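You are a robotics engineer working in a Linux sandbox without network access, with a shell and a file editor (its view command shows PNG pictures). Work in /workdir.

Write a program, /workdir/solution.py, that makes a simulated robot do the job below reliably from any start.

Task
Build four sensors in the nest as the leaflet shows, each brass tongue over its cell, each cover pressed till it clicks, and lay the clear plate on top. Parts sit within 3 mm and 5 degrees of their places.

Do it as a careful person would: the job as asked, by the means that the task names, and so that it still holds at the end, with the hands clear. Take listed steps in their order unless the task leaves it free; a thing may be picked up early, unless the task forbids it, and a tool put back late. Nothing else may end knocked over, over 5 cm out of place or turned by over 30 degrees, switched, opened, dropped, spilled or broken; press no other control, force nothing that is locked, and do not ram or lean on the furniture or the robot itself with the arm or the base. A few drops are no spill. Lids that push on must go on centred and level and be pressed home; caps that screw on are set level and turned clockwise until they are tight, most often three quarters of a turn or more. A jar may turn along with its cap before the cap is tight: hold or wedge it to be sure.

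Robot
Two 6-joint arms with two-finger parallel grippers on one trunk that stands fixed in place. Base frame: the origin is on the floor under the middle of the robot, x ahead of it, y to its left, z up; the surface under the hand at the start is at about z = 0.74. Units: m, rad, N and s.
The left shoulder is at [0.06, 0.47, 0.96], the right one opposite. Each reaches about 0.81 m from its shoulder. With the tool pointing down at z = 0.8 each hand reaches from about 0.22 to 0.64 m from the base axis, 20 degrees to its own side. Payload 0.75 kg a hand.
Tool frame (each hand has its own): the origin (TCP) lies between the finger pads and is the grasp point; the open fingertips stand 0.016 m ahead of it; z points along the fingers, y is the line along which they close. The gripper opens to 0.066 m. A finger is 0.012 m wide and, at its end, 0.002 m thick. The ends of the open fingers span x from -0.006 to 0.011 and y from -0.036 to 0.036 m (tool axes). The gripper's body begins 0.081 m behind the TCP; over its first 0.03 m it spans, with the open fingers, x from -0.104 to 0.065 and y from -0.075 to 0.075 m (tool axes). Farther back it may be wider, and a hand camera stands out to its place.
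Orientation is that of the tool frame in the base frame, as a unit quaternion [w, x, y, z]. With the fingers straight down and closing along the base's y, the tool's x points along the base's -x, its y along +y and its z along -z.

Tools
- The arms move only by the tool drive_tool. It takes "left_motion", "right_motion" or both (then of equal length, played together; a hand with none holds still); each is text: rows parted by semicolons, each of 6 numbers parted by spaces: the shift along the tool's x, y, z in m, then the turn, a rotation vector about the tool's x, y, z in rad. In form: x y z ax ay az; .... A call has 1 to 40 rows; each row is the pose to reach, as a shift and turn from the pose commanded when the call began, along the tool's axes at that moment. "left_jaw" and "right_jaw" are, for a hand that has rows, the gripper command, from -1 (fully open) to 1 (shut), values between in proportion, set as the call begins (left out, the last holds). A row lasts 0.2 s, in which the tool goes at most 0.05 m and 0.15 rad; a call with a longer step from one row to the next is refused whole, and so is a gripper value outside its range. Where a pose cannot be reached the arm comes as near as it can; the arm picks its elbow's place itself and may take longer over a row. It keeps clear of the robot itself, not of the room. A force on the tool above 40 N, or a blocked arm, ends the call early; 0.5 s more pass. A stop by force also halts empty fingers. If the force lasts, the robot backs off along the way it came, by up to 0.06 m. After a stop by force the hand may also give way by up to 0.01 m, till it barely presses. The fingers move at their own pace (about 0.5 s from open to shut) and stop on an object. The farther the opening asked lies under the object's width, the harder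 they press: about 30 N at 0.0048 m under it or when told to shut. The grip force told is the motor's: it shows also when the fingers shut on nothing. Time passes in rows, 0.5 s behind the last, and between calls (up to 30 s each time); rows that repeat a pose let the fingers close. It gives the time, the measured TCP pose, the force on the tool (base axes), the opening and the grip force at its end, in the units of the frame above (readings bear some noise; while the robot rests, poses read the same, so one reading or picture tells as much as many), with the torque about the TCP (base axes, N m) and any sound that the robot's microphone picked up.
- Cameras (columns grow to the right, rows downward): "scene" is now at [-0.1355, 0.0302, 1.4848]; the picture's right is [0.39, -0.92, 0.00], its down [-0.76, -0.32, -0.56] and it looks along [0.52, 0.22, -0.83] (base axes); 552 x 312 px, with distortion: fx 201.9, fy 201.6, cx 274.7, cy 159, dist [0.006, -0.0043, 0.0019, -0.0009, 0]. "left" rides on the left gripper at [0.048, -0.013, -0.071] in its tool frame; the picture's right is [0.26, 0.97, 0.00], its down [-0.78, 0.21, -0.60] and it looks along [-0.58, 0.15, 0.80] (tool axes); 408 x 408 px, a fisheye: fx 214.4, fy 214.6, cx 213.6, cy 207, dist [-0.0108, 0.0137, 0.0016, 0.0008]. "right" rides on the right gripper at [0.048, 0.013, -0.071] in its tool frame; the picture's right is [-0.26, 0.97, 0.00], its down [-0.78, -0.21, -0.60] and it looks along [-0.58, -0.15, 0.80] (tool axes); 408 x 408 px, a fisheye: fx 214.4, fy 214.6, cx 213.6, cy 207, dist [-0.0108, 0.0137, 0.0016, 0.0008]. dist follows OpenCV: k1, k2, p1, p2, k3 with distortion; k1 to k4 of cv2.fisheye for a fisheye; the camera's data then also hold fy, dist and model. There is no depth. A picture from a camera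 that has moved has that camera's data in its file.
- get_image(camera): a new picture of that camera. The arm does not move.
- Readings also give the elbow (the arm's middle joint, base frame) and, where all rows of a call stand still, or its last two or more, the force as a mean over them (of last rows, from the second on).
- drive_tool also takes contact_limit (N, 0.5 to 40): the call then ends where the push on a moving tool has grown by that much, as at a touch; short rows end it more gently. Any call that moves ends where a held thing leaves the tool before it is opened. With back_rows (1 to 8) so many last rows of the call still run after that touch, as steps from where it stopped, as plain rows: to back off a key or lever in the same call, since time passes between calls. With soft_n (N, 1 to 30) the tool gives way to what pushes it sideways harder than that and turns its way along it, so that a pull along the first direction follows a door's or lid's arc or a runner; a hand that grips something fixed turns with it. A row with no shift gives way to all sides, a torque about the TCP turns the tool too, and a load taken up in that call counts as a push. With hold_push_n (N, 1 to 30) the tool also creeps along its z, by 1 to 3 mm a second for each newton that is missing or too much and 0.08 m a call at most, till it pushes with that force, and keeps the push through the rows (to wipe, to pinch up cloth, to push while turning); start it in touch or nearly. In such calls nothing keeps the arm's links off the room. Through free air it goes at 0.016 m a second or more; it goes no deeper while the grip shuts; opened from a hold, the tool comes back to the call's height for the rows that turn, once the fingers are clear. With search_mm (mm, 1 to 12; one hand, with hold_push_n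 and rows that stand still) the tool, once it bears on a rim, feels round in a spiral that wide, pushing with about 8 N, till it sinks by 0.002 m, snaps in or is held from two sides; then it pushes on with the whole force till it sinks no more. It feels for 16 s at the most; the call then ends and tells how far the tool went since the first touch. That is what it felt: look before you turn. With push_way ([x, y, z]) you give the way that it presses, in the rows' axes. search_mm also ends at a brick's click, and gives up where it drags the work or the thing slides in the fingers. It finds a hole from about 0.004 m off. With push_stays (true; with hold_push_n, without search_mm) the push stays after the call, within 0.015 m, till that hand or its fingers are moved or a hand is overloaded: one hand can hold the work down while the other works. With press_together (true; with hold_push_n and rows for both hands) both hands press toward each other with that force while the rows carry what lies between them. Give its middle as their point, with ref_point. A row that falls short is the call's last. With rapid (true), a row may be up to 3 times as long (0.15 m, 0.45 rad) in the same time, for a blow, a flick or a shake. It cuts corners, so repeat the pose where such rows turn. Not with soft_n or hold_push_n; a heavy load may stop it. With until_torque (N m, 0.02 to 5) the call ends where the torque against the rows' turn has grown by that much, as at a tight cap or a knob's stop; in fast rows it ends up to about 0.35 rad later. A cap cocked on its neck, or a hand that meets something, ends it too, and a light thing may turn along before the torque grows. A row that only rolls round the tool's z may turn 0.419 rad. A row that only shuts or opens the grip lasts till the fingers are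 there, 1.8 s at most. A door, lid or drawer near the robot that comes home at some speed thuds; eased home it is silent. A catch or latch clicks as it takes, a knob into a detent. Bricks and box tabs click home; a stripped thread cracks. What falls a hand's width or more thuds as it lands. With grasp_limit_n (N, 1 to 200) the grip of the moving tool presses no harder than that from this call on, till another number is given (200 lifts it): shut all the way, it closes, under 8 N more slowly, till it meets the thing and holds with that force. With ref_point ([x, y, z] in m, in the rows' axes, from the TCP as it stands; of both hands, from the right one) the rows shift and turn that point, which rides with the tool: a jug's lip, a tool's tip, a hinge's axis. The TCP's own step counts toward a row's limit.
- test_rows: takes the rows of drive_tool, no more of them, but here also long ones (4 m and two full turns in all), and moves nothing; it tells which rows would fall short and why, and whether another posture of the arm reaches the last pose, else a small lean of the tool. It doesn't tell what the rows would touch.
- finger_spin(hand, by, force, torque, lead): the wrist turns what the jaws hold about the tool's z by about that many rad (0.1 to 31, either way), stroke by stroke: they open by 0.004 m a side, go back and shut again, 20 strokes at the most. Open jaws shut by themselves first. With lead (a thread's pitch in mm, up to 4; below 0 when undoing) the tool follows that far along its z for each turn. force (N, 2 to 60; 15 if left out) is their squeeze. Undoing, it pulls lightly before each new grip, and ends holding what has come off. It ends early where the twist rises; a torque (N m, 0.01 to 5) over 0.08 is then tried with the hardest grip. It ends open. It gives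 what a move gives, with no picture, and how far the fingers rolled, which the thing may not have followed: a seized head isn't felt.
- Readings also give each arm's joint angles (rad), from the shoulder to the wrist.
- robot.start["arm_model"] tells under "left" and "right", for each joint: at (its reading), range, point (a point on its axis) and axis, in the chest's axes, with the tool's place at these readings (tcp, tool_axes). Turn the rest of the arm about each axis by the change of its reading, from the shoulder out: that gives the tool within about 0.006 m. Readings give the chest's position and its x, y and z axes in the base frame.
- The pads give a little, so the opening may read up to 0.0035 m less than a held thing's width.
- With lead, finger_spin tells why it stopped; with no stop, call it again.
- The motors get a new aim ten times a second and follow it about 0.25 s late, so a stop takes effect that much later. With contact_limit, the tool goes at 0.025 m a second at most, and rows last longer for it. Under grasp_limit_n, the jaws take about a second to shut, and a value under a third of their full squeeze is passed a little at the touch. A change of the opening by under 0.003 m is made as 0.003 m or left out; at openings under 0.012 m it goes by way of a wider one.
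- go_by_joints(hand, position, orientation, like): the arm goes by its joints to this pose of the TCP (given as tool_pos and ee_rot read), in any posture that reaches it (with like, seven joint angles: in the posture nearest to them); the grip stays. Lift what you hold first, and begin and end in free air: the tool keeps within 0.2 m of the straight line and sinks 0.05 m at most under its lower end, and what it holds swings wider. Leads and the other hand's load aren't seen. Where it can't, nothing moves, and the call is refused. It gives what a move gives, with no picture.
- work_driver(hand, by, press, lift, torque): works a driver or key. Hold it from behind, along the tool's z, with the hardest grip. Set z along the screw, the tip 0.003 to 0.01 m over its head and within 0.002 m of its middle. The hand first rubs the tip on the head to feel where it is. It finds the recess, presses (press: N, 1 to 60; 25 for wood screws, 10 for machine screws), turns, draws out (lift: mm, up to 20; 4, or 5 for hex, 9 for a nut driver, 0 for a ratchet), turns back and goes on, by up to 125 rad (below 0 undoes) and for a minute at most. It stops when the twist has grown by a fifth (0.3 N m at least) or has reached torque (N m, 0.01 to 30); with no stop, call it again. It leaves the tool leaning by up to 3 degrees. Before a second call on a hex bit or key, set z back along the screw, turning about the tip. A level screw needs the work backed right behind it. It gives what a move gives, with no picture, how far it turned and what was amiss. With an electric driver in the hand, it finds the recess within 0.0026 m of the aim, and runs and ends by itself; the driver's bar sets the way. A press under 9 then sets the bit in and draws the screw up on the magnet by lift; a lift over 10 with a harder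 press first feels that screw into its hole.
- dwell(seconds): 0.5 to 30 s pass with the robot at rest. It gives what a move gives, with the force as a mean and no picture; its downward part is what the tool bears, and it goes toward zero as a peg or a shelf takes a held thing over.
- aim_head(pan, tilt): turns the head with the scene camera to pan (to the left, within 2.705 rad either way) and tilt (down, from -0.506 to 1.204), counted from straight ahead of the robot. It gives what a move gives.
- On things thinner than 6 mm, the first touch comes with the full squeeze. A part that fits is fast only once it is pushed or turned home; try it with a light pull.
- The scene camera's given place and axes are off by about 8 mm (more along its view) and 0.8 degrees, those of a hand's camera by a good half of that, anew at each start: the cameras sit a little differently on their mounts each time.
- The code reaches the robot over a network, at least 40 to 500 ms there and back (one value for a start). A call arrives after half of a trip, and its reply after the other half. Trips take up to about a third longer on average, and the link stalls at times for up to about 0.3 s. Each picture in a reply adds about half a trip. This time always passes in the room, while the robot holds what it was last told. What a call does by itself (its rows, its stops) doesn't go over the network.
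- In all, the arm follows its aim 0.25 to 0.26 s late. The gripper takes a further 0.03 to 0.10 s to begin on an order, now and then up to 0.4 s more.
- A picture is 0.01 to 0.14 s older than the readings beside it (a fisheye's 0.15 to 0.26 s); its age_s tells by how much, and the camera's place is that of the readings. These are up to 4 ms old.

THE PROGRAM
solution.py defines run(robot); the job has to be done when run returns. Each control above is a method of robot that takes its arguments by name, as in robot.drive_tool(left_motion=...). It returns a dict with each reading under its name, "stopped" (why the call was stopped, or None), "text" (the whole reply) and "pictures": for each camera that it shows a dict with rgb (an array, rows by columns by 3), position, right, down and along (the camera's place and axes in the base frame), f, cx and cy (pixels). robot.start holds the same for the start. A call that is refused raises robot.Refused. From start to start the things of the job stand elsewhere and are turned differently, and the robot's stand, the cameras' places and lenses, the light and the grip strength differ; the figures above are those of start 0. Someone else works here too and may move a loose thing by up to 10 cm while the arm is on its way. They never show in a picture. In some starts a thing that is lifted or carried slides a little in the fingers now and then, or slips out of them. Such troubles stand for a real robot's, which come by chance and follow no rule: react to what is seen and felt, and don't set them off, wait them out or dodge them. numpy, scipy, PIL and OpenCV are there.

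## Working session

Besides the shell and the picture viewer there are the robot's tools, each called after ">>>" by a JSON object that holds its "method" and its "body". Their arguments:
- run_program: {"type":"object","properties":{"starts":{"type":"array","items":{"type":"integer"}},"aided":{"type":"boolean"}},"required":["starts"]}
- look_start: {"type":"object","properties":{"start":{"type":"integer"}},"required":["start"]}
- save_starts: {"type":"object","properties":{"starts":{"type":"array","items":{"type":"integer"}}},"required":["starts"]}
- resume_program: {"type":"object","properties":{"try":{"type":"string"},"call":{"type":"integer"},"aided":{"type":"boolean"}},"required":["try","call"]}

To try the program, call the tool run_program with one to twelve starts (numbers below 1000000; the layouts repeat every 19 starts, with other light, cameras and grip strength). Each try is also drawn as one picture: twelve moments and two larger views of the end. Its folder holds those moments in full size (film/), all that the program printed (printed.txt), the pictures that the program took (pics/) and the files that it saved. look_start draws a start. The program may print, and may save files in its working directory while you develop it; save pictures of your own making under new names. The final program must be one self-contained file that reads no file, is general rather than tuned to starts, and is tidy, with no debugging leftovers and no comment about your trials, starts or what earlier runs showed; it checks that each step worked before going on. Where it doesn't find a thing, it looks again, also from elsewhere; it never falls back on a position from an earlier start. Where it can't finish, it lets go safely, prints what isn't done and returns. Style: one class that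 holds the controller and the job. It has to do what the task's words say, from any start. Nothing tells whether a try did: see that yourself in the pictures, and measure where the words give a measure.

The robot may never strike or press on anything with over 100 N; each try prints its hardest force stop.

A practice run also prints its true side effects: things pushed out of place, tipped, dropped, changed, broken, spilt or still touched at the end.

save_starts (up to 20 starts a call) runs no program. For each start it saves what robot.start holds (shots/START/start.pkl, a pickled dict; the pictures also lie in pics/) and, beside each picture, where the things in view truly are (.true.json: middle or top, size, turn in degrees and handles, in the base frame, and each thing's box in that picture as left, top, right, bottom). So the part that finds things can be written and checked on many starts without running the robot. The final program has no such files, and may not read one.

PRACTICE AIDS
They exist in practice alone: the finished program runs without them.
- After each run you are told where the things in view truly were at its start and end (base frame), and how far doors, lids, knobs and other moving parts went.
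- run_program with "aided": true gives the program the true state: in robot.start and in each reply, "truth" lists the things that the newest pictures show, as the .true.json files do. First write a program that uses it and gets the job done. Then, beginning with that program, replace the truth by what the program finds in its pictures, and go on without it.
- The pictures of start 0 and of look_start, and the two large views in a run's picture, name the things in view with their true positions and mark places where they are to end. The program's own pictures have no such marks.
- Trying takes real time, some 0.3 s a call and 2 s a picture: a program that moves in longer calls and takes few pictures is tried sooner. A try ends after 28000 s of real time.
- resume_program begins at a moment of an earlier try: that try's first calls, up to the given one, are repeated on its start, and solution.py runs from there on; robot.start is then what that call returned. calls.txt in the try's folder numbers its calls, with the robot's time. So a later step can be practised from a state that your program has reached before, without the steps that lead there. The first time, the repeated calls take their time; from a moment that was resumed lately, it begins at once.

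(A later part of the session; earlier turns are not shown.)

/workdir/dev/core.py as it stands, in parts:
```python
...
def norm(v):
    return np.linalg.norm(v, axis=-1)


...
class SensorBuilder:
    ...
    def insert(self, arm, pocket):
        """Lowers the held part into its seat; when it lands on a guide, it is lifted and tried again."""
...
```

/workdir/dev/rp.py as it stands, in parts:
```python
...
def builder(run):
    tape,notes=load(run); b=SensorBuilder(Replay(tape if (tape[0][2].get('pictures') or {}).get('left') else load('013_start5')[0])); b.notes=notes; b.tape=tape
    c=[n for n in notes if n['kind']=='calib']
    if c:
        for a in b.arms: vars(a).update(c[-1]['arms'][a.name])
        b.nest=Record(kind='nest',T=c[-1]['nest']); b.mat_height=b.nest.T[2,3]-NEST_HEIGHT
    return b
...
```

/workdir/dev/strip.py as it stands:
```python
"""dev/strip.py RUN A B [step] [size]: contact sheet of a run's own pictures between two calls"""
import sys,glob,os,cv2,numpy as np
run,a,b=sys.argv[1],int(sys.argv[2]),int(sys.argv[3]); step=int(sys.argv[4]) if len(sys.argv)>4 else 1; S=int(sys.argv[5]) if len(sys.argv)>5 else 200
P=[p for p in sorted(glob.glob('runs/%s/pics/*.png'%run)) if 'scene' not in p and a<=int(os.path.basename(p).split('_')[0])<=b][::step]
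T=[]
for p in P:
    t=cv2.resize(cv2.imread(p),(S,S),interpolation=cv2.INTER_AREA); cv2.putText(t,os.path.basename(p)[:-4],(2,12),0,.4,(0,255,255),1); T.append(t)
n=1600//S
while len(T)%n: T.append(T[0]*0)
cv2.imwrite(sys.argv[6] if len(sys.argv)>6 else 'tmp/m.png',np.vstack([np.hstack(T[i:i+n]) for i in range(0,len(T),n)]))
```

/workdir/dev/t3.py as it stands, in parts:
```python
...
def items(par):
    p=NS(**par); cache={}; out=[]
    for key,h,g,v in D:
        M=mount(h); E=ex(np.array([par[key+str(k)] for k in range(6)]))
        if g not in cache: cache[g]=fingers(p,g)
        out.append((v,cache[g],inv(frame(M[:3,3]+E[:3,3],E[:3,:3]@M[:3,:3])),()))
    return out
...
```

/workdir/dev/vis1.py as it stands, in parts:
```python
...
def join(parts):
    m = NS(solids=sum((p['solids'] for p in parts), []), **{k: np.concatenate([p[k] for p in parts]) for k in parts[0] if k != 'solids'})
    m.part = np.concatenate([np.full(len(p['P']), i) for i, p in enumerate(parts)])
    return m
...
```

View /workdir/tmp/m.png

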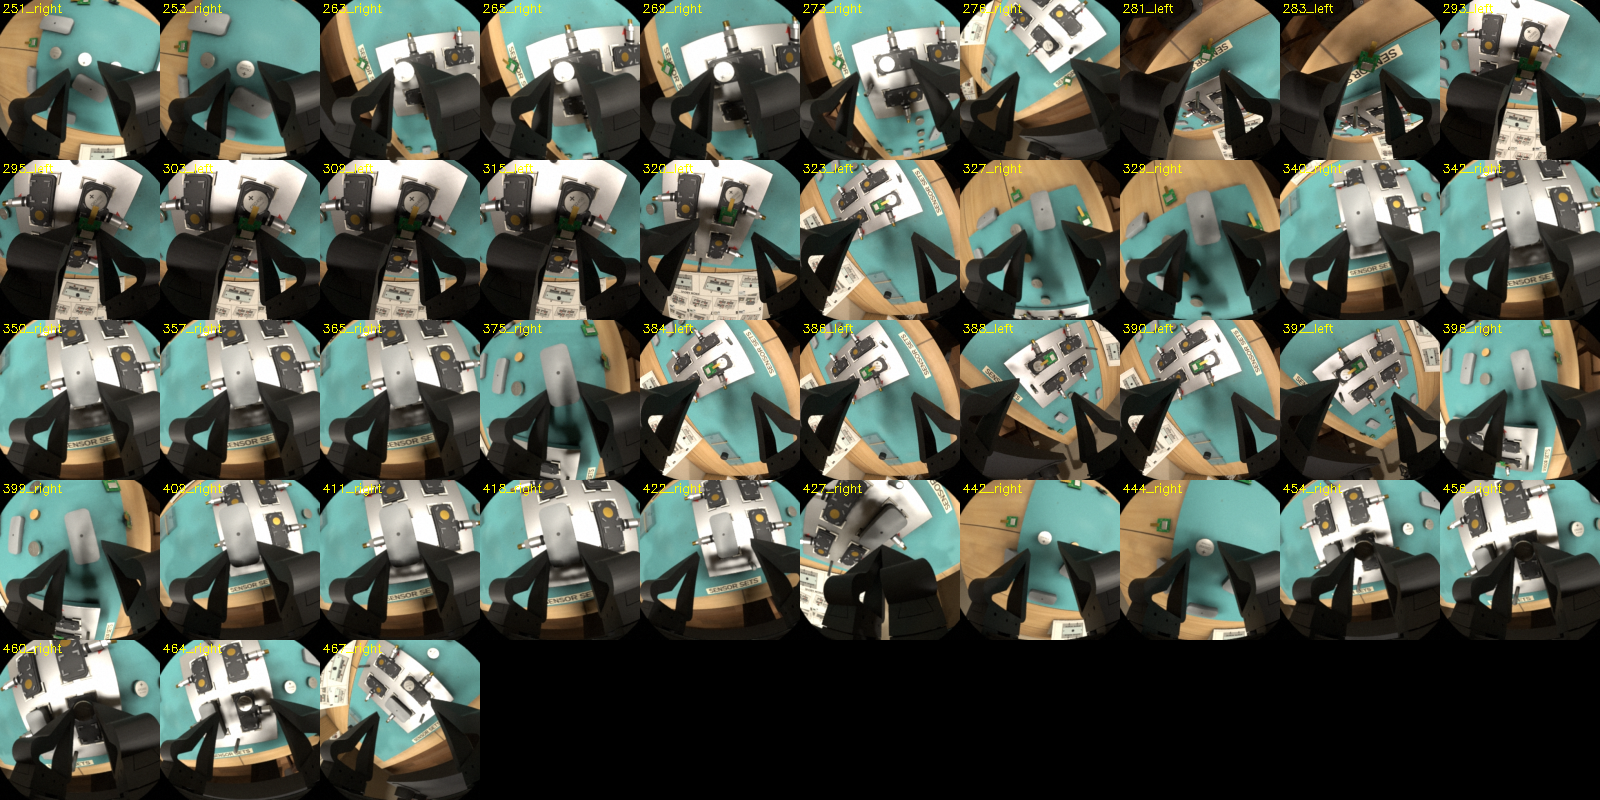

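```bash
cd /workdir && cat > tmp/stub.py <<'E'
import numpy as np
def run(robot):
    seen = {}
    for reply in [robot.start] + [robot.get_image(camera=c) for c in ("left", "right", "scene")]:
        for t in reply.get("truth") or []:
            seen[(t["name"], tuple(t["centre"]))] = t
    things = list(seen.values())
    nest = next(t for t in things if "nest" in t["name"])
    a = np.radians(nest["yaw"]); R = np.array([[np.cos(a), np.sin(a)], [-np.sin(a), np.cos(a)]])
    spec = {"sensor shell": (0, 20.0, -2, 360), "button cell": (-17.7, 0, -2, 0), "radio module": (7.65, 0, 0, 360), "snap cover": (0, 0, 0, 180), "weight plate": (0, 0, 24, 180)}
    out = {}
    for t in things:
        if t["name"] in spec:
            x, y, z, sym = spec[t["name"]]
            p = R @ (np.array(t["centre"]) - nest["centre"])[:2] * 1e3
            s = np.sign(p[1]) or 1
            want = np.zeros(2) if "plate" in t["name"] else np.array([np.sign(p[0]) * 47.5 + s * x, s * (33.4 + y)])
            d = np.hypot(np.linalg.norm(p - want), (t["centre"][2] - nest["centre"][2]) * 1e3 - z)
            turn = abs((t["yaw"] - nest["yaw"] - (s < 0) * 180 + sym / 2) % sym - sym / 2) if sym else 0
            out.setdefault(t["name"], []).append((d, turn, t["tilt"]))
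    print("; ".join("%d %s: %.1f mm, turn %d, tilt %d" % (len(v), k.split()[1], *np.max(v, 0)) for k, v in out.items()))
E
cp tmp/stub.py solution.py; for s in 5010 5011 5012 5013 5014 5015 5016 5017 5018 5019; do echo $s $(tail -1 runs/046_start$s/calls.txt); done
```

```text
5010 788 1508.4 s drive_tool
5011 634 1144.6 s drive_tool
5012 735 1305.5 s drive_tool
5013 724 1497.3 s drive_tool
5014 776 1577.8 s drive_tool
5015 740 1345.2 s drive_tool
5016 717 1347.5 s drive_tool
5017 824 1804.0 s drive_tool
5018 820 1446.2 s drive_tool
5019 787 1764.9 s drive_tool
```

>>> {"method": "resume_program", "body": {"try": "046_start5010", "call": 788, "aided": true}}

```text
start 5010: the program ran to its end; ended at 1509 s after 3 calls; force stops 0; side effects: none; picture: runs/048_start5010/film.png
truly, at the start (base frame, m): sensor nest middle [0.46, -0.121, 0.779], turned -90.0 degrees; sensor shell middle [0.343, 0.052, 0.763], turned 100.0 degrees; button cell middle [0.436, -0.296, 0.761], turned -90.0 degrees; radio module middle [0.59, -0.106, 0.755], turned -35.0 degrees; sensor shell middle [0.331, 0.295, 0.759], turned 64.0 degrees; button cell middle [0.436, -0.354, 0.761], turned -90.0 degrees; radio module middle [0.334, -0.379, 0.755], turned -92.0 degrees; sensor shell middle [0.459, 0.085, 0.763], turned -88.0 degrees; button cell middle [0.436, -0.412, 0.761], turned -90.0 degrees; radio module middle [0.33, -0.083, 0.755], turned -170.0 degrees; sensor shell middle [0.445, 0.199, 0.763], turned 89.0 degrees; button cell middle [0.437, -0.47, 0.761], turned -90.0 degrees; radio module middle [0.306, -0.513, 0.755], turned -22.0 degrees; weight plate middle [0.568, 0.15, 0.776], turned -90.0 degrees; snap cover middle [0.511, -0.326, 0.757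], turned -90.0 degrees; snap cover middle [0.511, -0.436, 0.757], turned -90.0 degrees
truly, at the end (base frame, m): sensor nest middle [0.46, -0.121, 0.779], turned -90.0 degrees; sensor shell middle [0.513, -0.167, 0.777], turned -90.0 degrees; sensor shell middle [0.512, -0.074, 0.777], turned -90.0 degrees; sensor shell middle [0.406, -0.169, 0.777], turned 90.0 degrees; sensor shell middle [0.406, -0.075, 0.777], turned 90.0 degrees; weight plate middle [0.46, -0.121, 0.803], turned -90.0 degrees; snap cover middle [0.427, -0.075, 0.779], turned -90.0 degrees; snap cover middle [0.426, -0.169, 0.779], turned -90.0 degrees; snap cover middle [0.492, -0.074, 0.779], turned 90.0 degrees; snap cover middle [0.493, -0.167, 0.779], turned -89.0 degrees
4 shell: 1.6 mm, turn 0, tilt 0; 4 cell: 2.7 mm, turn 0, tilt 0; 4 module: 1.6 mm, turn 1, tilt 0; 1 plate: 0.0 mm, turn 0, tilt 0; 4 cover: 1.6 mm, turn 1, tilt 0
```

```bash
cd /workdir && cat > dev/tfinal.py <<'E'
import sys,glob,pickle,os,numpy as np
sys.path.insert(0,'/workdir/dev')
from rp import *
spec = {"sensor shell": (0, 20.0), "button cell": (-17.7, 0), "radio module": (7.65, 0), "snap cover": (0, 0)}
rows={k:[] for k in spec}; rel={k:[] for k in spec}
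for run in [r for p in sys.argv[1:] for r in sorted(glob.glob('runs/%s*'%p))]:
    try: tape=builder(os.path.basename(run)).tape
    except Exception as e: print(run,e); continue
    L=[r['truth'] for _,_,r in tape if r.get('truth')]
    last=next((t for t in L[::-1] if sum(x['name']=='button cell' and x['centre'][2]>.77 for x in t)==4 and sum(x['name']=='radio module' and x['centre'][2]>.77 for x in t)==4 and sum(x['name']=='sensor shell' for x in t)==4 and any('nest' in x['name'] for x in t)),None)
    if last is None: continue
    nest=next(t for t in last if 'nest' in t['name']); a=np.radians(nest['yaw']); R=np.array([[np.cos(a),np.sin(a)],[-np.sin(a),np.cos(a)]])
    off={}
    for t in last:
        if t['name'] in spec and t['centre'][2]>.77:
            x,y=spec[t['name']]; p=R@(np.array(t['centre'])-nest['centre'])[:2]*1e3; s=np.sign(p[1])
            off[t['name'],np.sign(p[0]),s]=(p-np.array([np.sign(p[0])*47.5+s*x,s*(33.4+y)]))*s
    for (n,a,b),d in off.items():
        rows[n].append(d); rel[n].append(d-off.get(('sensor shell',a,b),0))
for n in spec:
    for name,D in (('nest',rows[n]),('shell',rel[n])):
        D=np.array(D); r=np.linalg.norm(D,axis=1)
        print(n,name,len(D),'mean',D.mean(0).round(2),'sd',D.std(0).round(2),'r50/90/max',np.percentile(r,[50,90,100]).round(1), '>2.5:',(r>2.5).sum())
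E
python3 dev/tfinal.py 044 043 034 035
```

```text
sensor shell nest 140 mean [-0.19 -0.06] sd [0.83 0.63] r50/90/max [0.8 1.6 2.2] >2.5: 0
sensor shell shell 140 mean [0. 0.] sd [0. 0.] r50/90/max [0. 0. 0.] >2.5: 0
button cell nest 140 mean [ 0.16 -0.61] sd [0.9  0.84] r50/90/max [1.2 2.  3. ] >2.5: 4
button cell shell 140 mean [ 0.35 -0.55] sd [0.47 0.59] r50/90/max [1.  1.4 2. ] >2.5: 0
radio module nest 140 mean [-0.38 -0.51] sd [0.9  0.76] r50/90/max [1.2 2.1 3.2] >2.5: 2
radio module shell 140 mean [-0.19 -0.45] sd [0.5  0.49] r50/90/max [0.7 1.2 1.7] >2.5: 0
snap cover nest 64 mean [ 0.12 -0.48] sd [0.82 0.76] r50/90/max [0.9 1.8 2.6] >2.5: 1
snap cover shell 64 mean [ 0.15 -0.41] sd [0.39 0.51] r50/90/max [0.5 1.1 2.2] >2.5: 0
```

```bash
cd /workdir && cat >> dev/tfinal.py <<'E'
for n in spec:
    D=np.array(rows[n]); D=D-D.mean(0); r=np.sort(np.linalg.norm(D,axis=1))
    print(n,'about the mean: largest',r[-6:].round(1), 'x range',D[:,0].min().round(1),D[:,0].max().round(1),'y range',D[:,1].min().round(1),D[:,1].max().round(1))
E
python3 dev/tfinal.py 044 043 034 035 | tail -4
```

```text
sensor shell about the mean: largest [1.8 1.8 1.9 2.  2.1 2.2] x range -1.9 1.8 y range -1.4 1.7
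button cell about the mean: largest [2.2 2.2 2.2 2.3 2.4 2.6] x range -2.0 2.5 y range -1.8 2.2
radio module about the mean: largest [2.1 2.3 2.4 2.4 2.5 2.6] x range -2.2 2.3 y range -1.6 2.0
snap cover about the mean: largest [1.7 1.9 1.9 1.9 2.3 3.1] x range -2.3 1.8 y range -1.4 3.1
```

```bash
cd /workdir && sed -i 's/(0, 20.0, -2, 360)/(0, 20.3, -2, 360)/; s/-17.7/-17.5/; s/7.65/7.5/; s/47.5/47.0/; s/33.4/33.0/' tmp/stub.py && cp tmp/stub.py solution.py
```

```text
(no output)
```

>>> {"method": "resume_program", "body": {"try": "046_start5010", "call": 788, "aided": true}}

```text
start 5010: the program ran to its end; ended at 1509 s after 3 calls; force stops 0; side effects: none; picture: runs/049_start5010/film.png
truly, at the start (base frame, m): sensor nest middle [0.46, -0.121, 0.779], turned -90.0 degrees; sensor shell middle [0.343, 0.052, 0.763], turned 100.0 degrees; button cell middle [0.436, -0.296, 0.761], turned -90.0 degrees; radio module middle [0.59, -0.106, 0.755], turned -35.0 degrees; sensor shell middle [0.331, 0.295, 0.759], turned 64.0 degrees; button cell middle [0.436, -0.354, 0.761], turned -90.0 degrees; radio module middle [0.334, -0.379, 0.755], turned -92.0 degrees; sensor shell middle [0.459, 0.085, 0.763], turned -88.0 degrees; button cell middle [0.436, -0.412, 0.761], turned -90.0 degrees; radio module middle [0.33, -0.083, 0.755], turned -170.0 degrees; sensor shell middle [0.445, 0.199, 0.763], turned 89.0 degrees; button cell middle [0.437, -0.47, 0.761], turned -90.0 degrees; radio module middle [0.306, -0.513, 0.755], turned -22.0 degrees; weight plate middle [0.568, 0.15, 0.776], turned -90.0 degrees; snap cover middle [0.511, -0.326, 0.757], turned -90.0 degrees; snap cover middle [0.511, -0.436, 0.757], turned -90.0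 degrees
truly, at the end (base frame, m): sensor nest middle [0.46, -0.121, 0.779], turned -90.0 degrees; sensor shell middle [0.513, -0.167, 0.777], turned -90.0 degrees; sensor shell middle [0.512, -0.074, 0.777], turned -90.0 degrees; sensor shell middle [0.406, -0.169, 0.777], turned 90.0 degrees; sensor shell middle [0.406, -0.075, 0.777], turned 90.0 degrees; weight plate middle [0.46, -0.121, 0.803], turned -90.0 degrees; snap cover middle [0.427, -0.075, 0.779], turned -90.0 degrees; snap cover middle [0.426, -0.169, 0.779], turned -90.0 degrees; snap cover middle [0.492, -0.074, 0.779], turned 90.0 degrees; snap cover middle [0.493, -0.167, 0.779], turned -89.0 degrees
4 shell: 1.3 mm, turn 0, tilt 0; 1 plate: 0.0 mm, turn 0, tilt 0; 4 cover: 1.4 mm, turn 1, tilt 0
```

>>> {"method": "resume_program", "body": {"try": "046_start5011", "call": 634, "aided": true}}

```text
start 5011: the program ran to its end; ended at 1145 s after 3 calls; force stops 0; side effects: none; picture: runs/050_start5011/film.png
truly, at the start (base frame, m): sensor nest middle [0.46, -0.064, 0.779], turned -91.0 degrees; sensor shell middle [0.336, 0.194, 0.763], turned -70.0 degrees; button cell middle [0.433, -0.239, 0.761], turned -91.0 degrees; radio module middle [0.294, -0.254, 0.755], turned -29.0 degrees; sensor shell middle [0.322, 0.024, 0.763], turned -95.0 degrees; button cell middle [0.432, -0.297, 0.761], turned -91.0 degrees; radio module middle [0.297, -0.309, 0.755], turned 0.0 degrees; sensor shell middle [0.441, 0.137, 0.763], turned -14.0 degrees; button cell middle [0.432, -0.355, 0.761], turned -91.0 degrees; radio module middle [0.387, -0.319, 0.755], turned -175.0 degrees; sensor shell middle [0.466, 0.299, 0.763], turned 144.0 degrees; button cell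 middle [0.431, -0.413, 0.761], turned -91.0 degrees; radio module middle [0.35, -0.166, 0.755], turned -91.0 degrees; weight plate middle [0.572, 0.205, 0.776], turned -91.0 degrees; snap cover middle [0.329, -0.459, 0.757], turned 8.0 degrees; snap cover middle [0.507, -0.38, 0.757], turned -91.0 degrees
truly, at the end (base frame, m): sensor nest middle [0.46, -0.064, 0.779], turned -90.0 degrees; sensor shell middle [0.406, -0.017, 0.777], turned 90.0 degrees; sensor shell middle [0.513, -0.111, 0.777], turned -91.0 degrees; sensor shell middle [0.406, -0.111, 0.777], turned 90.0 degrees; sensor shell middle [0.514, -0.017, 0.777], turned -91.0 degrees; weight plate middle [0.459, -0.063, 0.803], turned -91.0 degrees; snap cover middle [0.426, -0.111, 0.779], turned 90.0 degrees; snap cover middle [0.493, -0.111, 0.779], turned -91.0 degrees; snap cover middle [0.494, -0.017, 0.779], turned -90.0 degrees; snap cover middle [0.427, -0.017, 0.779], turned -90.0 degrees
4 shell: 0.7 mm, turn 1, tilt 0; 4 cell: 1.1 mm, turn 0, tilt 0; 4 module: 1.1 mm, turn 1, tilt 0; 1 plate: 1.4 mm, turn 1, tilt 0; 4 cover: 1.0 mm, turn 1, tilt 0
```

>>> {"method": "resume_program", "body": {"try": "046_start5012", "call": 735, "aided": true}}

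```text
start 5012: the program ran to its end; ended at 1306 s after 3 calls; force stops 0; side effects: none; picture: runs/051_start5012/film.png
truly, at the start (base frame, m): sensor nest middle [0.462, -0.037, 0.779], turned -91.0 degrees; sensor shell middle [0.362, 0.168, 0.763], turned -95.0 degrees; button cell middle [0.433, -0.212, 0.761], turned -91.0 degrees; radio module middle [0.588, -0.225, 0.755], turned -96.0 degrees; sensor shell middle [0.479, 0.298, 0.763], turned -180.0 degrees; button cell middle [0.432, -0.27, 0.761], turned -91.0 degrees; radio module middle [0.343, -0.169, 0.755], turned -95.0 degrees; sensor shell middle [0.483, 0.177, 0.763], turned -176.0 degrees; button cell middle [0.431, -0.328, 0.761], turned -91.0 degrees; radio module middle [0.317, -0.349, 0.755], turned -140.0 degrees; sensor shell middle [0.312, 0.078, 0.763], turned 180.0 degrees; button cell middle [0.43, -0.386, 0.761], turned -91.0 degrees; radio module middle [0.302, -0.399, 0.755], turned 11.0 degrees; weight plate middle [0.578, 0.23, 0.776], turned -91.0 degrees; snap cover middle [0.508, -0.243, 0.757], turned -91.0 degrees; snap cover middle [0.505, -0.353, 0.757], turned -91.0 degrees
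truly, at the end (base frame, m): sensor nest middle [0.462, -0.037, 0.779], turned -91.0 degrees; sensor shell middle [0.41, 0.01, 0.777], turned 89.0 degrees; sensor shell middle [0.516, 0.009, 0.777], turned -91.0 degrees; sensor shell middle [0.407, -0.083, 0.777], turned 89.0 degrees; sensor shell middle [0.515, -0.085, 0.777], turned -91.0 degrees; weight plate middle [0.462, -0.036, 0.803], turned -91.0 degrees; snap cover middle [0.495, 0.009, 0.779], turned 89.0 degrees; snap cover middle [0.428, -0.084, 0.779], turned -91.0 degrees; snap cover middle [0.43, 0.01, 0.779], turned -91.0 degrees; snap cover middle [0.494, -0.084, 0.779], turned -91.0 degrees
4 shell: 1.0 mm, turn 0, tilt 0; 4 cell: 1.2 mm, turn 0, tilt 0; 4 module: 1.5 mm, turn 0, tilt 0; 1 plate: 1.0 mm, turn 0, tilt 0; 4 cover: 0.9 mm, turn 0, tilt 0
```

>>> {"method": "resume_program", "body": {"try": "046_start5013", "call": 724, "aided": true}}

```text
start 5013: the program ran to its end; ended at 1499 s after 3 calls; force stops 0; side effects: none; picture: runs/052_start5013/film.png
truly, at the start (base frame, m): sensor nest middle [0.457, -0.057, 0.779], turned -90.0 degrees; sensor shell middle [0.333, 0.133, 0.763], turned -28.0 degrees; button cell middle [0.433, -0.232, 0.761], turned -90.0 degrees; radio module middle [0.454, -0.465, 0.75], turned 6.0 degrees; sensor shell middle [0.321, 0.333, 0.763], turned 97.0 degrees; button cell middle [0.433, -0.29, 0.761], turned -90.0 degrees; radio module middle [0.329, -0.257, 0.755], turned 152.0 degrees; sensor shell middle [0.455, 0.141, 0.763], turned -21.0 degrees; button cell middle [0.433, -0.348, 0.761], turned -90.0 degrees; radio module middle [0.36, -0.428, 0.755], turned 50.0 degrees; sensor shell middle [0.451,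 0.287, 0.763], turned 111.0 degrees; button cell middle [0.434, -0.406, 0.761], turned -90.0 degrees; radio module middle [0.294, -0.385, 0.755], turned 11.0 degrees; weight plate middle [0.565, 0.214, 0.776], turned -90.0 degrees; snap cover middle [0.508, -0.261, 0.757], turned -90.0 degrees; snap cover middle [0.508, -0.371, 0.757], turned -90.0 degrees
truly, at the end (base frame, m): sensor nest middle [0.457, -0.057, 0.779], turned -90.0 degrees; sensor shell middle [0.404, -0.01, 0.777], turned 90.0 degrees; sensor shell middle [0.403, -0.104, 0.777], turned 90.0 degrees; sensor shell middle [0.51, -0.103, 0.777], turned -90.0 degrees; sensor shell middle [0.51, -0.01, 0.777], turned -90.0 degrees; weight plate middle [0.456, -0.056, 0.803], turned -90.0 degrees; snap cover middle [0.489, -0.01, 0.779], turned 91.0 degrees; snap cover middle [0.423, -0.104, 0.779], turned -90.0 degrees; snap cover middle [0.424, -0.01, 0.779], turned 90.0 degrees; snap cover middle [0.49, -0.103, 0.779], turned -91.0 degrees
4 shell: 1.0 mm, turn 0, tilt 0; 4 cell: 1.1 mm, turn 0, tilt 0; 4 module: 1.1 mm, turn 0, tilt 0; 1 plate: 1.4 mm, turn 0, tilt 0; 4 cover: 1.0 mm, turn 1, tilt 0
```

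>>> {"method": "resume_program", "body": {"try": "046_start5014", "call": 776, "aided": true}}

```text
start 5014: the program ran to its end; ended at 1579 s after 3 calls; force stops 0; side effects: none; picture: runs/053_start5014/film.png
truly, at the start (base frame, m): sensor nest middle [0.465, 0.04, 0.779], turned -90.0 degrees; sensor shell middle [0.36, 0.244, 0.763], turned -94.0 degrees; button cell middle [0.44, -0.135, 0.761], turned -90.0 degrees; radio module middle [0.44, 0.197, 0.755], turned 0.0 degrees; sensor shell middle [0.35, 0.414, 0.763], turned 141.0 degrees; button cell middle [0.44, -0.193, 0.761], turned -90.0 degrees; radio module middle [0.332, -0.068, 0.755], turned 152.0 degrees; sensor shell middle [0.317, 0.072, 0.763], turned -172.0 degrees; button cell middle [0.44, -0.251, 0.761], turned -90.0 degrees; radio module middle [0.316, -0.363, 0.755], turned 130.0 degrees; sensor shell middle [0.465, 0.357, 0.763], turned -85.0 degrees; button cell middle [0.44, -0.309, 0.761], turned -90.0 degrees; radio module middle [0.315, -0.184, 0.755], turned -105.0 degrees; weight plate middle [0.575, 0.31, 0.776], turned -90.0 degrees; snap cover middle [0.515, -0.165, 0.757], turned -90.0 degrees; snap cover middle [0.515, -0.275, 0.757], turned -90.0 degrees
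truly, at the end (base frame, m): sensor nest middle [0.465, 0.04, 0.779], turned -90.0 degrees; sensor shell middle [0.412, -0.007, 0.777], turned 90.0 degrees; sensor shell middle [0.412, 0.088, 0.777], turned 90.0 degrees; sensor shell middle [0.518, 0.087, 0.777], turned -90.0 degrees; sensor shell middle [0.519, -0.006, 0.777], turned -90.0 degrees; weight plate middle [0.465, 0.041, 0.803], turned 90.0 degrees; snap cover middle [0.497, 0.087, 0.779], turned -91.0 degrees; snap cover middle [0.432, -0.007, 0.779], turned 90.0 degrees; snap cover middle [0.432, 0.088, 0.779], turned -90.0 degrees; snap cover middle [0.498, -0.006, 0.779], turned -90.0 degrees
4 shell: 1.2 mm, turn 0, tilt 0; 4 cell: 1.1 mm, turn 0, tilt 0; 4 module: 1.5 mm, turn 1, tilt 0; 1 plate: 1.0 mm, turn 0, tilt 0; 4 cover: 1.0 mm, turn 1, tilt 0
```

>>> {"method": "resume_program", "body": {"try": "046_start5015", "call": 740, "aided": true}}

```text
start 5015: the program ran to its end; ended at 1346 s after 3 calls; force stops 0; side effects: none; picture: runs/054_start5015/film.png
truly, at the start (base frame, m): sensor nest middle [0.438, -0.066, 0.779], turned 95.0 degrees; sensor shell middle [0.36, 0.144, 0.763], turned -94.0 degrees; button cell middle [0.44, -0.235, 0.761], turned -90.0 degrees; radio module middle [0.3, -0.114, 0.755], turned -21.0 degrees; sensor shell middle [0.376, 0.365, 0.753], turned 6.0 degrees; button cell middle [0.44, -0.293, 0.761], turned -90.0 degrees; radio module middle [0.367, -0.427, 0.755], turned -86.0 degrees; sensor shell middle [0.46, 0.147, 0.763], turned 75.0 degrees; button cell middle [0.44, -0.351, 0.761], turned -90.0 degrees; radio module middle [0.532, -0.245, 0.755], turned 112.0 degrees; sensor shell middle [0.465, 0.257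, 0.763], turned -85.0 degrees; button cell middle [0.44, -0.409, 0.761], turned -90.0 degrees; radio module middle [0.313, -0.284, 0.755], turned 88.0 degrees; weight plate middle [0.575, 0.21, 0.776], turned -90.0 degrees; snap cover middle [0.601, -0.169, 0.757], turned -94.0 degrees; snap cover middle [0.515, -0.375, 0.757], turned -90.0 degrees
truly, at the end (base frame, m): sensor nest middle [0.438, -0.066, 0.779], turned 95.0 degrees; sensor shell middle [0.388, -0.118, 0.777], turned 95.0 degrees; sensor shell middle [0.495, -0.107, 0.777], turned -85.0 degrees; sensor shell middle [0.381, -0.024, 0.777], turned 95.0 degrees; sensor shell middle [0.487, -0.014, 0.777], turned -85.0 degrees; weight plate middle [0.438, -0.065, 0.803], turned -85.0 degrees; snap cover middle [0.475, -0.109, 0.779], turned -85.0 degrees; snap cover middle [0.466, -0.016, 0.779], turned 95.0 degrees; snap cover middle [0.401, -0.022, 0.779], turned -85.0 degrees; snap cover middle [0.409, -0.116, 0.779], turned -84.0 degrees
4 shell: 1.2 mm, turn 0, tilt 0; 4 cell: 1.5 mm, turn 0, tilt 0; 4 module: 1.0 mm, turn 1, tilt 0; 1 plate: 1.0 mm, turn 0, tilt 0; 4 cover: 0.9 mm, turn 1, tilt 0
```

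>>> {"method": "resume_program", "body": {"try": "046_start5016", "call": 717, "aided": true}}

```text
start 5016: the program ran to its end; ended at 1348 s after 3 calls; force stops 0; side effects: none; picture: runs/055_start5016/film.png
truly, at the start (base frame, m): sensor nest middle [0.457, 0.037, 0.779], turned -88.0 degrees; sensor shell middle [0.347, 0.238, 0.763], turned -92.0 degrees; button cell middle [0.437, -0.138, 0.761], turned -88.0 degrees; radio module middle [0.394, -0.13, 0.755], turned 93.0 degrees; sensor shell middle [0.322, 0.389, 0.763], turned 139.0 degrees; button cell middle [0.439, -0.196, 0.761], turned -88.0 degrees; radio module middle [0.298, 0.075, 0.755], turned -21.0 degrees; sensor shell middle [0.452, 0.243, 0.763], turned -86.0 degrees; button cell middle [0.44, -0.254, 0.761], turned -88.0 degrees; radio module middle [0.334, -0.077, 0.755], turned 4.0 degrees; sensor shell middle [0.447, 0.388, 0.763], turned 90.0 degrees; button cell middle [0.442, -0.312, 0.761], turned -88.0 degrees; radio module middle [0.461, -0.352, 0.755], turned -172.0 degrees; weight plate middle [0.56, 0.31, 0.776], turned -88.0 degrees; snap cover middle [0.513, -0.134, 0.757], turned -48.0 degrees; snap cover middle [0.516, -0.276, 0.757], turned -88.0 degrees
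truly, at the end (base frame, m): sensor nest middle [0.457, 0.037, 0.779], turned -88.0 degrees; sensor shell middle [0.405, -0.012, 0.777], turned 92.0 degrees; sensor shell middle [0.403, 0.083, 0.777], turned 92.0 degrees; sensor shell middle [0.512, -0.008, 0.777], turned -88.0 degrees; sensor shell middle [0.508, 0.086, 0.777], turned -88.0 degrees; weight plate middle [0.458, 0.038, 0.803], turned 92.0 degrees; snap cover middle [0.423, 0.083, 0.779], turned 91.0 degrees; snap cover middle [0.492, -0.009, 0.779], turned 92.0 degrees; snap cover middle [0.425, -0.011, 0.779], turned 91.0 degrees; snap cover middle [0.488, 0.085, 0.779], turned -88.0 degrees
4 shell: 1.3 mm, turn 0, tilt 0; 4 cell: 1.3 mm, turn 0, tilt 0; 4 module: 1.1 mm, turn 1, tilt 0; 1 plate: 1.4 mm, turn 0, tilt 0; 4 cover: 0.7 mm, turn 1, tilt 0
```

>>> {"method": "resume_program", "body": {"try": "046_start5017", "call": 824, "aided": true}}

```text
start 5017: the program ran to its end; ended at 1806 s after 3 calls; force stops 0; side effects: none; picture: runs/056_start5017/film.png
truly, at the start (base frame, m): sensor nest middle [0.471, 0.002, 0.779], turned 175.0 degrees; sensor shell middle [0.341, 0.287, 0.763], turned -95.0 degrees; button cell middle [0.444, -0.118, 0.761], turned -90.0 degrees; radio module middle [0.303, -0.206, 0.758], turned -179.0 degrees; sensor shell middle [0.34, 0.397, 0.763], turned -148.0 degrees; button cell middle [0.444, -0.176, 0.761], turned -90.0 degrees; radio module middle [0.305, 0.085, 0.755], turned -52.0 degrees; sensor shell middle [0.375, 0.168, 0.763], turned -173.0 degrees; button cell middle [0.444, -0.234, 0.761], turned -90.0 degrees; radio module middle [0.319, -0.275, 0.755], turned 99.0 degrees; sensor shell middle [0.459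, 0.276, 0.763], turned -80.0 degrees; button cell middle [0.443, -0.292, 0.761], turned -90.0 degrees; radio module middle [0.429, -0.376, 0.744], turned 95.0 degrees; weight plate middle [0.581, 0.327, 0.776], turned -90.0 degrees; snap cover middle [0.496, -0.209, 0.757], turned -105.0 degrees; snap cover middle [0.521, -0.353, 0.753], turned -180.0 degrees
truly, at the end (base frame, m): sensor nest middle [0.47, 0.002, 0.779], turned 176.0 degrees; sensor shell middle [0.428, 0.06, 0.777], turned -5.0 degrees; sensor shell middle [0.514, -0.054, 0.777], turned 176.0 degrees; sensor shell middle [0.522, 0.051, 0.777], turned -4.0 degrees; sensor shell middle [0.419, -0.047, 0.777], turned 175.0 degrees; weight plate middle [0.47, 0.003, 0.803], turned 175.0 degrees; snap cover middle [0.421, -0.027, 0.779], turned -4.0 degrees; snap cover middle [0.52, 0.031, 0.779], turned 176.0 degrees; snap cover middle [0.427, 0.039, 0.779], turned 176.0 degrees; snap cover middle [0.515, -0.034, 0.779], turned 176.0 degrees
4 shell: 1.9 mm, turn 1, tilt 0; 4 cell: 1.9 mm, turn 0, tilt 0; 4 module: 1.7 mm, turn 1, tilt 0; 1 plate: 1.0 mm, turn 1, tilt 0; 4 cover: 1.8 mm, turn 0, tilt 0
```

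>>> {"method": "resume_program", "body": {"try": "046_start5018", "call": 820, "aided": true}}

```text
start 5018: the program ran to its end; ended at 1447 s after 3 calls; force stops 0; side effects: none; picture: runs/057_start5018/film.png
truly, at the start (base frame, m): sensor nest middle [0.423, -0.016, 0.779], turned -90.0 degrees; sensor shell middle [0.313, 0.193, 0.763], turned -104.0 degrees; button cell middle [0.398, -0.191, 0.761], turned -90.0 degrees; radio module middle [0.327, -0.318, 0.755], turned -123.0 degrees; sensor shell middle [0.323, 0.336, 0.763], turned -108.0 degrees; button cell middle [0.398, -0.249, 0.761], turned -90.0 degrees; radio module middle [0.369, -0.421, 0.755], turned 46.0 degrees; sensor shell middle [0.419, 0.179, 0.763], turned 157.0 degrees; button cell middle [0.398, -0.307, 0.761], turned -90.0 degrees; radio module middle [0.282, -0.005, 0.755], turned 93.0 degrees; sensor shell middle [0.422, 0.301, 0.763], turned -85.0 degrees; button cell middle [0.398, -0.365, 0.761], turned -90.0 degrees; radio module middle [0.278, -0.374, 0.755], turned 152.0 degrees; weight plate middle [0.532, 0.255, 0.776], turned -90.0 degrees; snap cover middle [0.473, -0.22, 0.757], turned -90.0 degrees; snap cover middle [0.473, -0.33, 0.757], turned -90.0 degrees
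truly, at the end (base frame, m): sensor nest middle [0.423, -0.016, 0.779], turned -90.0 degrees; sensor shell middle [0.37, -0.063, 0.777], turned 90.0 degrees; sensor shell middle [0.477, -0.063, 0.777], turned -90.0 degrees; sensor shell middle [0.369, 0.031, 0.777], turned 90.0 degrees; sensor shell middle [0.476, 0.03, 0.777], turned -90.0 degrees; weight plate middle [0.423, -0.015, 0.803], turned -90.0 degrees; snap cover middle [0.39, -0.063, 0.779], turned -89.0 degrees; snap cover middle [0.456, 0.03, 0.779], turned 90.0 degrees; snap cover middle [0.456, -0.063, 0.779], turned -90.0 degrees; snap cover middle [0.39, 0.031, 0.779], turned -90.0 degrees
4 shell: 1.0 mm, turn 0, tilt 0; 4 cell: 1.1 mm, turn 0, tilt 0; 4 module: 0.5 mm, turn 1, tilt 0; 1 plate: 1.0 mm, turn 0, tilt 0; 4 cover: 1.0 mm, turn 1, tilt 0
```

>>> {"method": "resume_program", "body": {"try": "046_start5019", "call": 787, "aided": true}}

```text
start 5019: the program ran to its end; ended at 1767 s after 3 calls; force stops 0; side effects: none; picture: runs/058_start5019/film.png
truly, at the start (base frame, m): sensor nest middle [0.465, 0.04, 0.779], turned -90.0 degrees; sensor shell middle [0.331, 0.251, 0.763], turned -94.0 degrees; button cell middle [0.44, -0.135, 0.761], turned -90.0 degrees; radio module middle [0.542, -0.107, 0.755], turned 7.0 degrees; sensor shell middle [0.333, 0.35, 0.763], turned -171.0 degrees; button cell middle [0.44, -0.193, 0.761], turned -90.0 degrees; radio module middle [0.298, 0.097, 0.755], turned 138.0 degrees; sensor shell middle [0.465, 0.246, 0.763], turned -88.0 degrees; button cell middle [0.44, -0.251, 0.761], turned -90.0 degrees; radio module middle [0.342, -0.358, 0.755], turned -9.0 degrees; sensor shell middle [0.465, 0.357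, 0.763], turned -85.0 degrees; button cell middle [0.44, -0.309, 0.761], turned -90.0 degrees; radio module middle [0.469, -0.368, 0.75], turned 23.0 degrees; weight plate middle [0.575, 0.31, 0.776], turned -90.0 degrees; snap cover middle [0.313, -0.031, 0.757], turned 176.0 degrees; snap cover middle [0.515, -0.275, 0.757], turned -90.0 degrees
truly, at the end (base frame, m): sensor nest middle [0.465, 0.04, 0.779], turned -90.0 degrees; sensor shell middle [0.411, -0.007, 0.777], turned 89.0 degrees; sensor shell middle [0.412, 0.087, 0.777], turned 90.0 degrees; sensor shell middle [0.518, -0.007, 0.777], turned -90.0 degrees; sensor shell middle [0.518, 0.087, 0.777], turned -90.0 degrees; weight plate middle [0.464, 0.041, 0.803], turned 90.0 degrees; snap cover middle [0.497, 0.087, 0.779], turned -90.0 degrees; snap cover middle [0.432, -0.007, 0.779], turned -91.0 degrees; snap cover middle [0.432, 0.087, 0.779], turned 90.0 degrees; snap cover middle [0.498, -0.007, 0.779], turned -90.0 degrees
4 shell: 0.7 mm, turn 1, tilt 0; 4 cell: 1.1 mm, turn 0, tilt 0; 4 module: 1.1 mm, turn 1, tilt 0; 1 plate: 1.4 mm, turn 0, tilt 0; 4 cover: 1.0 mm, turn 1, tilt 0
```

```bash
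cd /workdir && cp tmp/final_045.py solution.py && cmp solution.py runs/046_start5019/solution.py && echo restored
```

```text
restored
```

```bash
cd /workdir && python3 dev/strip.py 046_start5018 805 890 1 160 tmp/a.png; python3 dev/strip.py 046_start5019 540 690 1 160 tmp/b.png; python3 -c "
import cv2,numpy as np
cv2.imwrite('tmp/m.png',np.vstack([cv2.imread('tmp/%s.png'%k) for k in 'ab']))"; cat dev/tnest.py | head -30; grep -n "def hardship" -A16 src/e_plan.py
```

```text
import sys,json; sys.path.insert(0,'/workdir/dev')
from rp import *
def nest_truth(s):
    for c in ('scene','left','right'):
        J=json.load(open(glob.glob('/workdir/shots/%d/pics/*%s.true.json'%(s,c))[0])); J=J['things'] if isinstance(J,dict) else J
        for t in J:
            if t['name']=='sensor nest': return flat(*t['centre'][:2],.765,t['yaw']*DEG)
b=state('017_start0',53); b.loose=[]; b.mat=np.ones_like(b.mat); b.far_edge=9
for a in b.arms: a.offset=np.zeros(6)
def lean(g): return np.arctan2(-g.T[2,0],-g.T[2,2])/DEG
def table(T):
    b.nest.T=T; out=[]
    for kind in ('shell','cell','module','cover'):
        row=[]
        for p in range(4):
            b.sensors=[{'shell':P} if kind!='shell' or k!=p else {} for k,P in enumerate(POCKETS)]
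            S=raised(b.seat(kind,p),min(SEATS[kind].entry*.6,3*MM)); o=b.roomy(b.options(kind,S,False),kind,S,None,OPEN_NARROW,1)
            row.append('%3d/%.1f'%(lean(o[0].grip),o[0].cost+o[0].grip.cost) if o else '  ---  ')
        out.append(' '.join(row))
    return ' | '.join(out)
if __name__=='__main__':
  for s in range(19):
    T=nest_truth(s); print('%2d (%3d,%4d,%4d)'%(s,*T[:2,3]*1e3,yaw_of(T)/DEG),table(T))
203:def hardship(arms, nests, doubt):
204-    """For each pose of the nest, known to within a doubt, the cost of working in its least handy pocket."""
205-    nests = np.array([[pose((doubt, 0, 0)) @ T @ about(2, way * doubt * 10) for way in (-1, 1)] for T in nests])
206-    costs = [np.min([strain(arm, nests[:, :, None] @ tools) + extra for arm in arms], (0, 3))
207-             for tools, extra in map(shell_placings, range(len(POCKETS)))]
208-    return np.minimum(np.max(costs, (0, 2)), 100)
209-
210-
211-def droop(arm, q):
212-    """How far each joint sags under its load, and by how much more it trails through friction."""
213-    lever = -jacobian(arm, q, (0, 0, -0.11))[2]
214-    sag = lever * (0, 0.043, 0.033, 0.2, 0.023, 0)
215-    if arm.held is not None:
216-        sag = sag - jacobian(arm, q, TIP)[2] * SEATS[upright(arm.held.kind)].weight / STIFFNESS
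217-    return sag, np.array([0.0045, 0.0015, 0.006, 0.001, 0.0, 0.003]) + np.abs(lever) * (0, 0.022, 0, 0, 0, 0)
218-
219-
```

View /workdir/tmp/m.png

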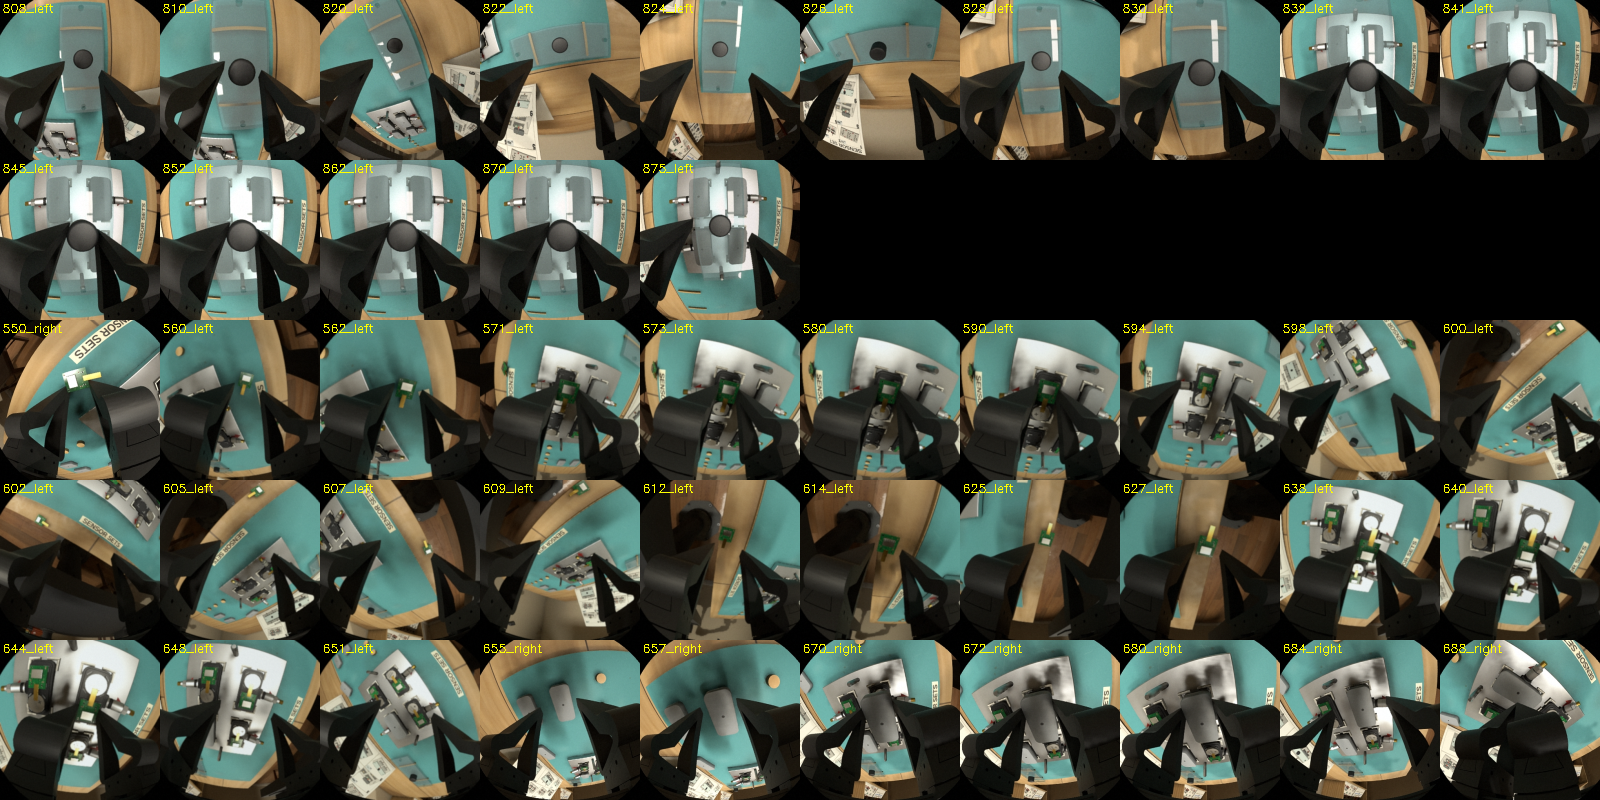

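```bash
cd /workdir && grep -n "plate" src/e_plan.py; grep -l "left the tool" runs/0[2-4]*/log.txt | while read f; do grep -B12 "left the tool" $f | grep -E "PLAN|left the tool" | awk -v f=$f '{print f, $0}' | cut -c6-150; done | grep -v "^025" | tail -60
```

```text
11:# Where each part sits (a shell in its pocket, the plate on the nest, the rest in the shell), how far
17:             plate=Record(T=pose((0, 0, 20.5 * MM)), entry=21.5 * MM, play=1.5 * MM, weight=2.5))
19:HALF_SIZES = dict(shell=(36, 17), cell=(12, 12), module=(11, 10), cover=(36, 17), plate=(103, 20))
82:    plate=make_grips(30, range(0, 360, 15), 17, 55),
134:    turns = dict(cell=range(0, 360, 15), cover=(0, 180), plate=(0, 180)).get(kind, (0,))
024_start43/log.txt  106 PLAN shell 3 left    lean 5 cost 0.7 [318.6 203.9 750.8] slope 0
024_start43/log.txt  118 TEXT stopped in row 4 (left hand): the held thing left the tool; the commanded pose is now the measured one
024_start43/log.txt  118 MISHAP stopped in row 4 (left hand): the held thing left the tool gaps [ 0.0 66.1]
026_start60/log.txt   63 PLAN shell 2 left    lean -4 cost 0.3 [323.9 367.7 747.4] slope 0
026_start60/log.txt   75 TEXT stopped in row 4 (left hand): the held thing left the tool; the commanded pose is now the measured one
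026_start60/log.txt   75 MISHAP stopped in row 4 (left hand): the held thing left the tool gaps [ 0.0 65.9]
026_start63/log.txt  431 PLAN cell 1 right relay   lean -9 cost 5.5 [ 487.4 -134.1  760.7] slope 0
026_start63/log.txt  452 PLAN cell 1 left    lean -24 cost 1.0 [389.6 -91.8 752.1] slope 0
026_start63/log.txt  470 TEXT stopped in row 4 (left hand): the held thing left the tool; the commanded pose is now the measured one
026_start63/log.txt  470 MISHAP stopped in row 4 (left hand): the held thing left the tool gaps [ 0.0 66.1]
026_start66/log.txt  156 PLAN shell 2 left relay   lean -4 cost 5.4 [309.6 266.0 747.5] slope 0
026_start66/log.txt  168 TEXT stopped in row 4 (left hand): the held thing left the tool; the commanded pose is now the measured one
026_start66/log.txt  168 MISHAP stopped in row 4 (left hand): the held thing left the tool gaps [ 0.0 65.9]
035_start102/log.txt   53 PLAN shell 3 left    lean -4 cost 0.3 [451.1 305.6 748.2] slope 0
035_start102/log.txt   65 TEXT stopped in row 15 (left hand): the held thing left the tool; the commanded pose is now the measured one
035_start102/log.txt   65 MISHAP stopped in row 15 (left hand): the held thing left the tool gaps [ 0.0 65.9]
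035_start111/log.txt  160 PLAN shell 3 left    lean -29 cost 1.8 [334.8 334.8 752.4] slope 0
035_start111/log.txt  171 TEXT stopped in row 5 (left hand): the held thing left the tool; the commanded pose is now the measured one
035_start111/log.txt  171 MISHAP stopped in row 5 (left hand): the held thing left the tool gaps [ 0.0 65.9]
035_start111/log.txt  484 PLAN module 3 right    lean -9 cost 0.0 [ 300.4 -383.7  754.0] slope 0
035_start111/log.txt  498 TEXT stopped in row 6 (right hand): the held thing left the tool; the commanded pose is now the measured one
035_start111/log.txt  498 MISHAP stopped in row 6 (right hand): the held thing left the tool gaps [65.9  0.0]
035_start99/log.txt  611 PLAN module 3 right relay rough narrow lean -34 cost 9.0 [595.3 -34.6 748.4] slope 0
035_start99/log.txt  624 TEXT stopped in row 27 (right hand): the held thing left the tool; the commanded pose is now the measured one
035_start99/log.txt  624 MISHAP stopped in row 27 (right hand): the held thing left the tool gaps [65.7  0.0]
044_start134/log.txt  877 PLAN plate 0 left    lean -24 cost 0.5 [589.2 332.6 756.0] slope 4
044_start134/log.txt  890 TEXT stopped in row 5 (left hand): the held thing left the tool; the commanded pose is now the measured one
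044_start134/log.txt  890 MISHAP stopped in row 5 (left hand): the held thing left the tool gaps [ 0.0 66.0]
```

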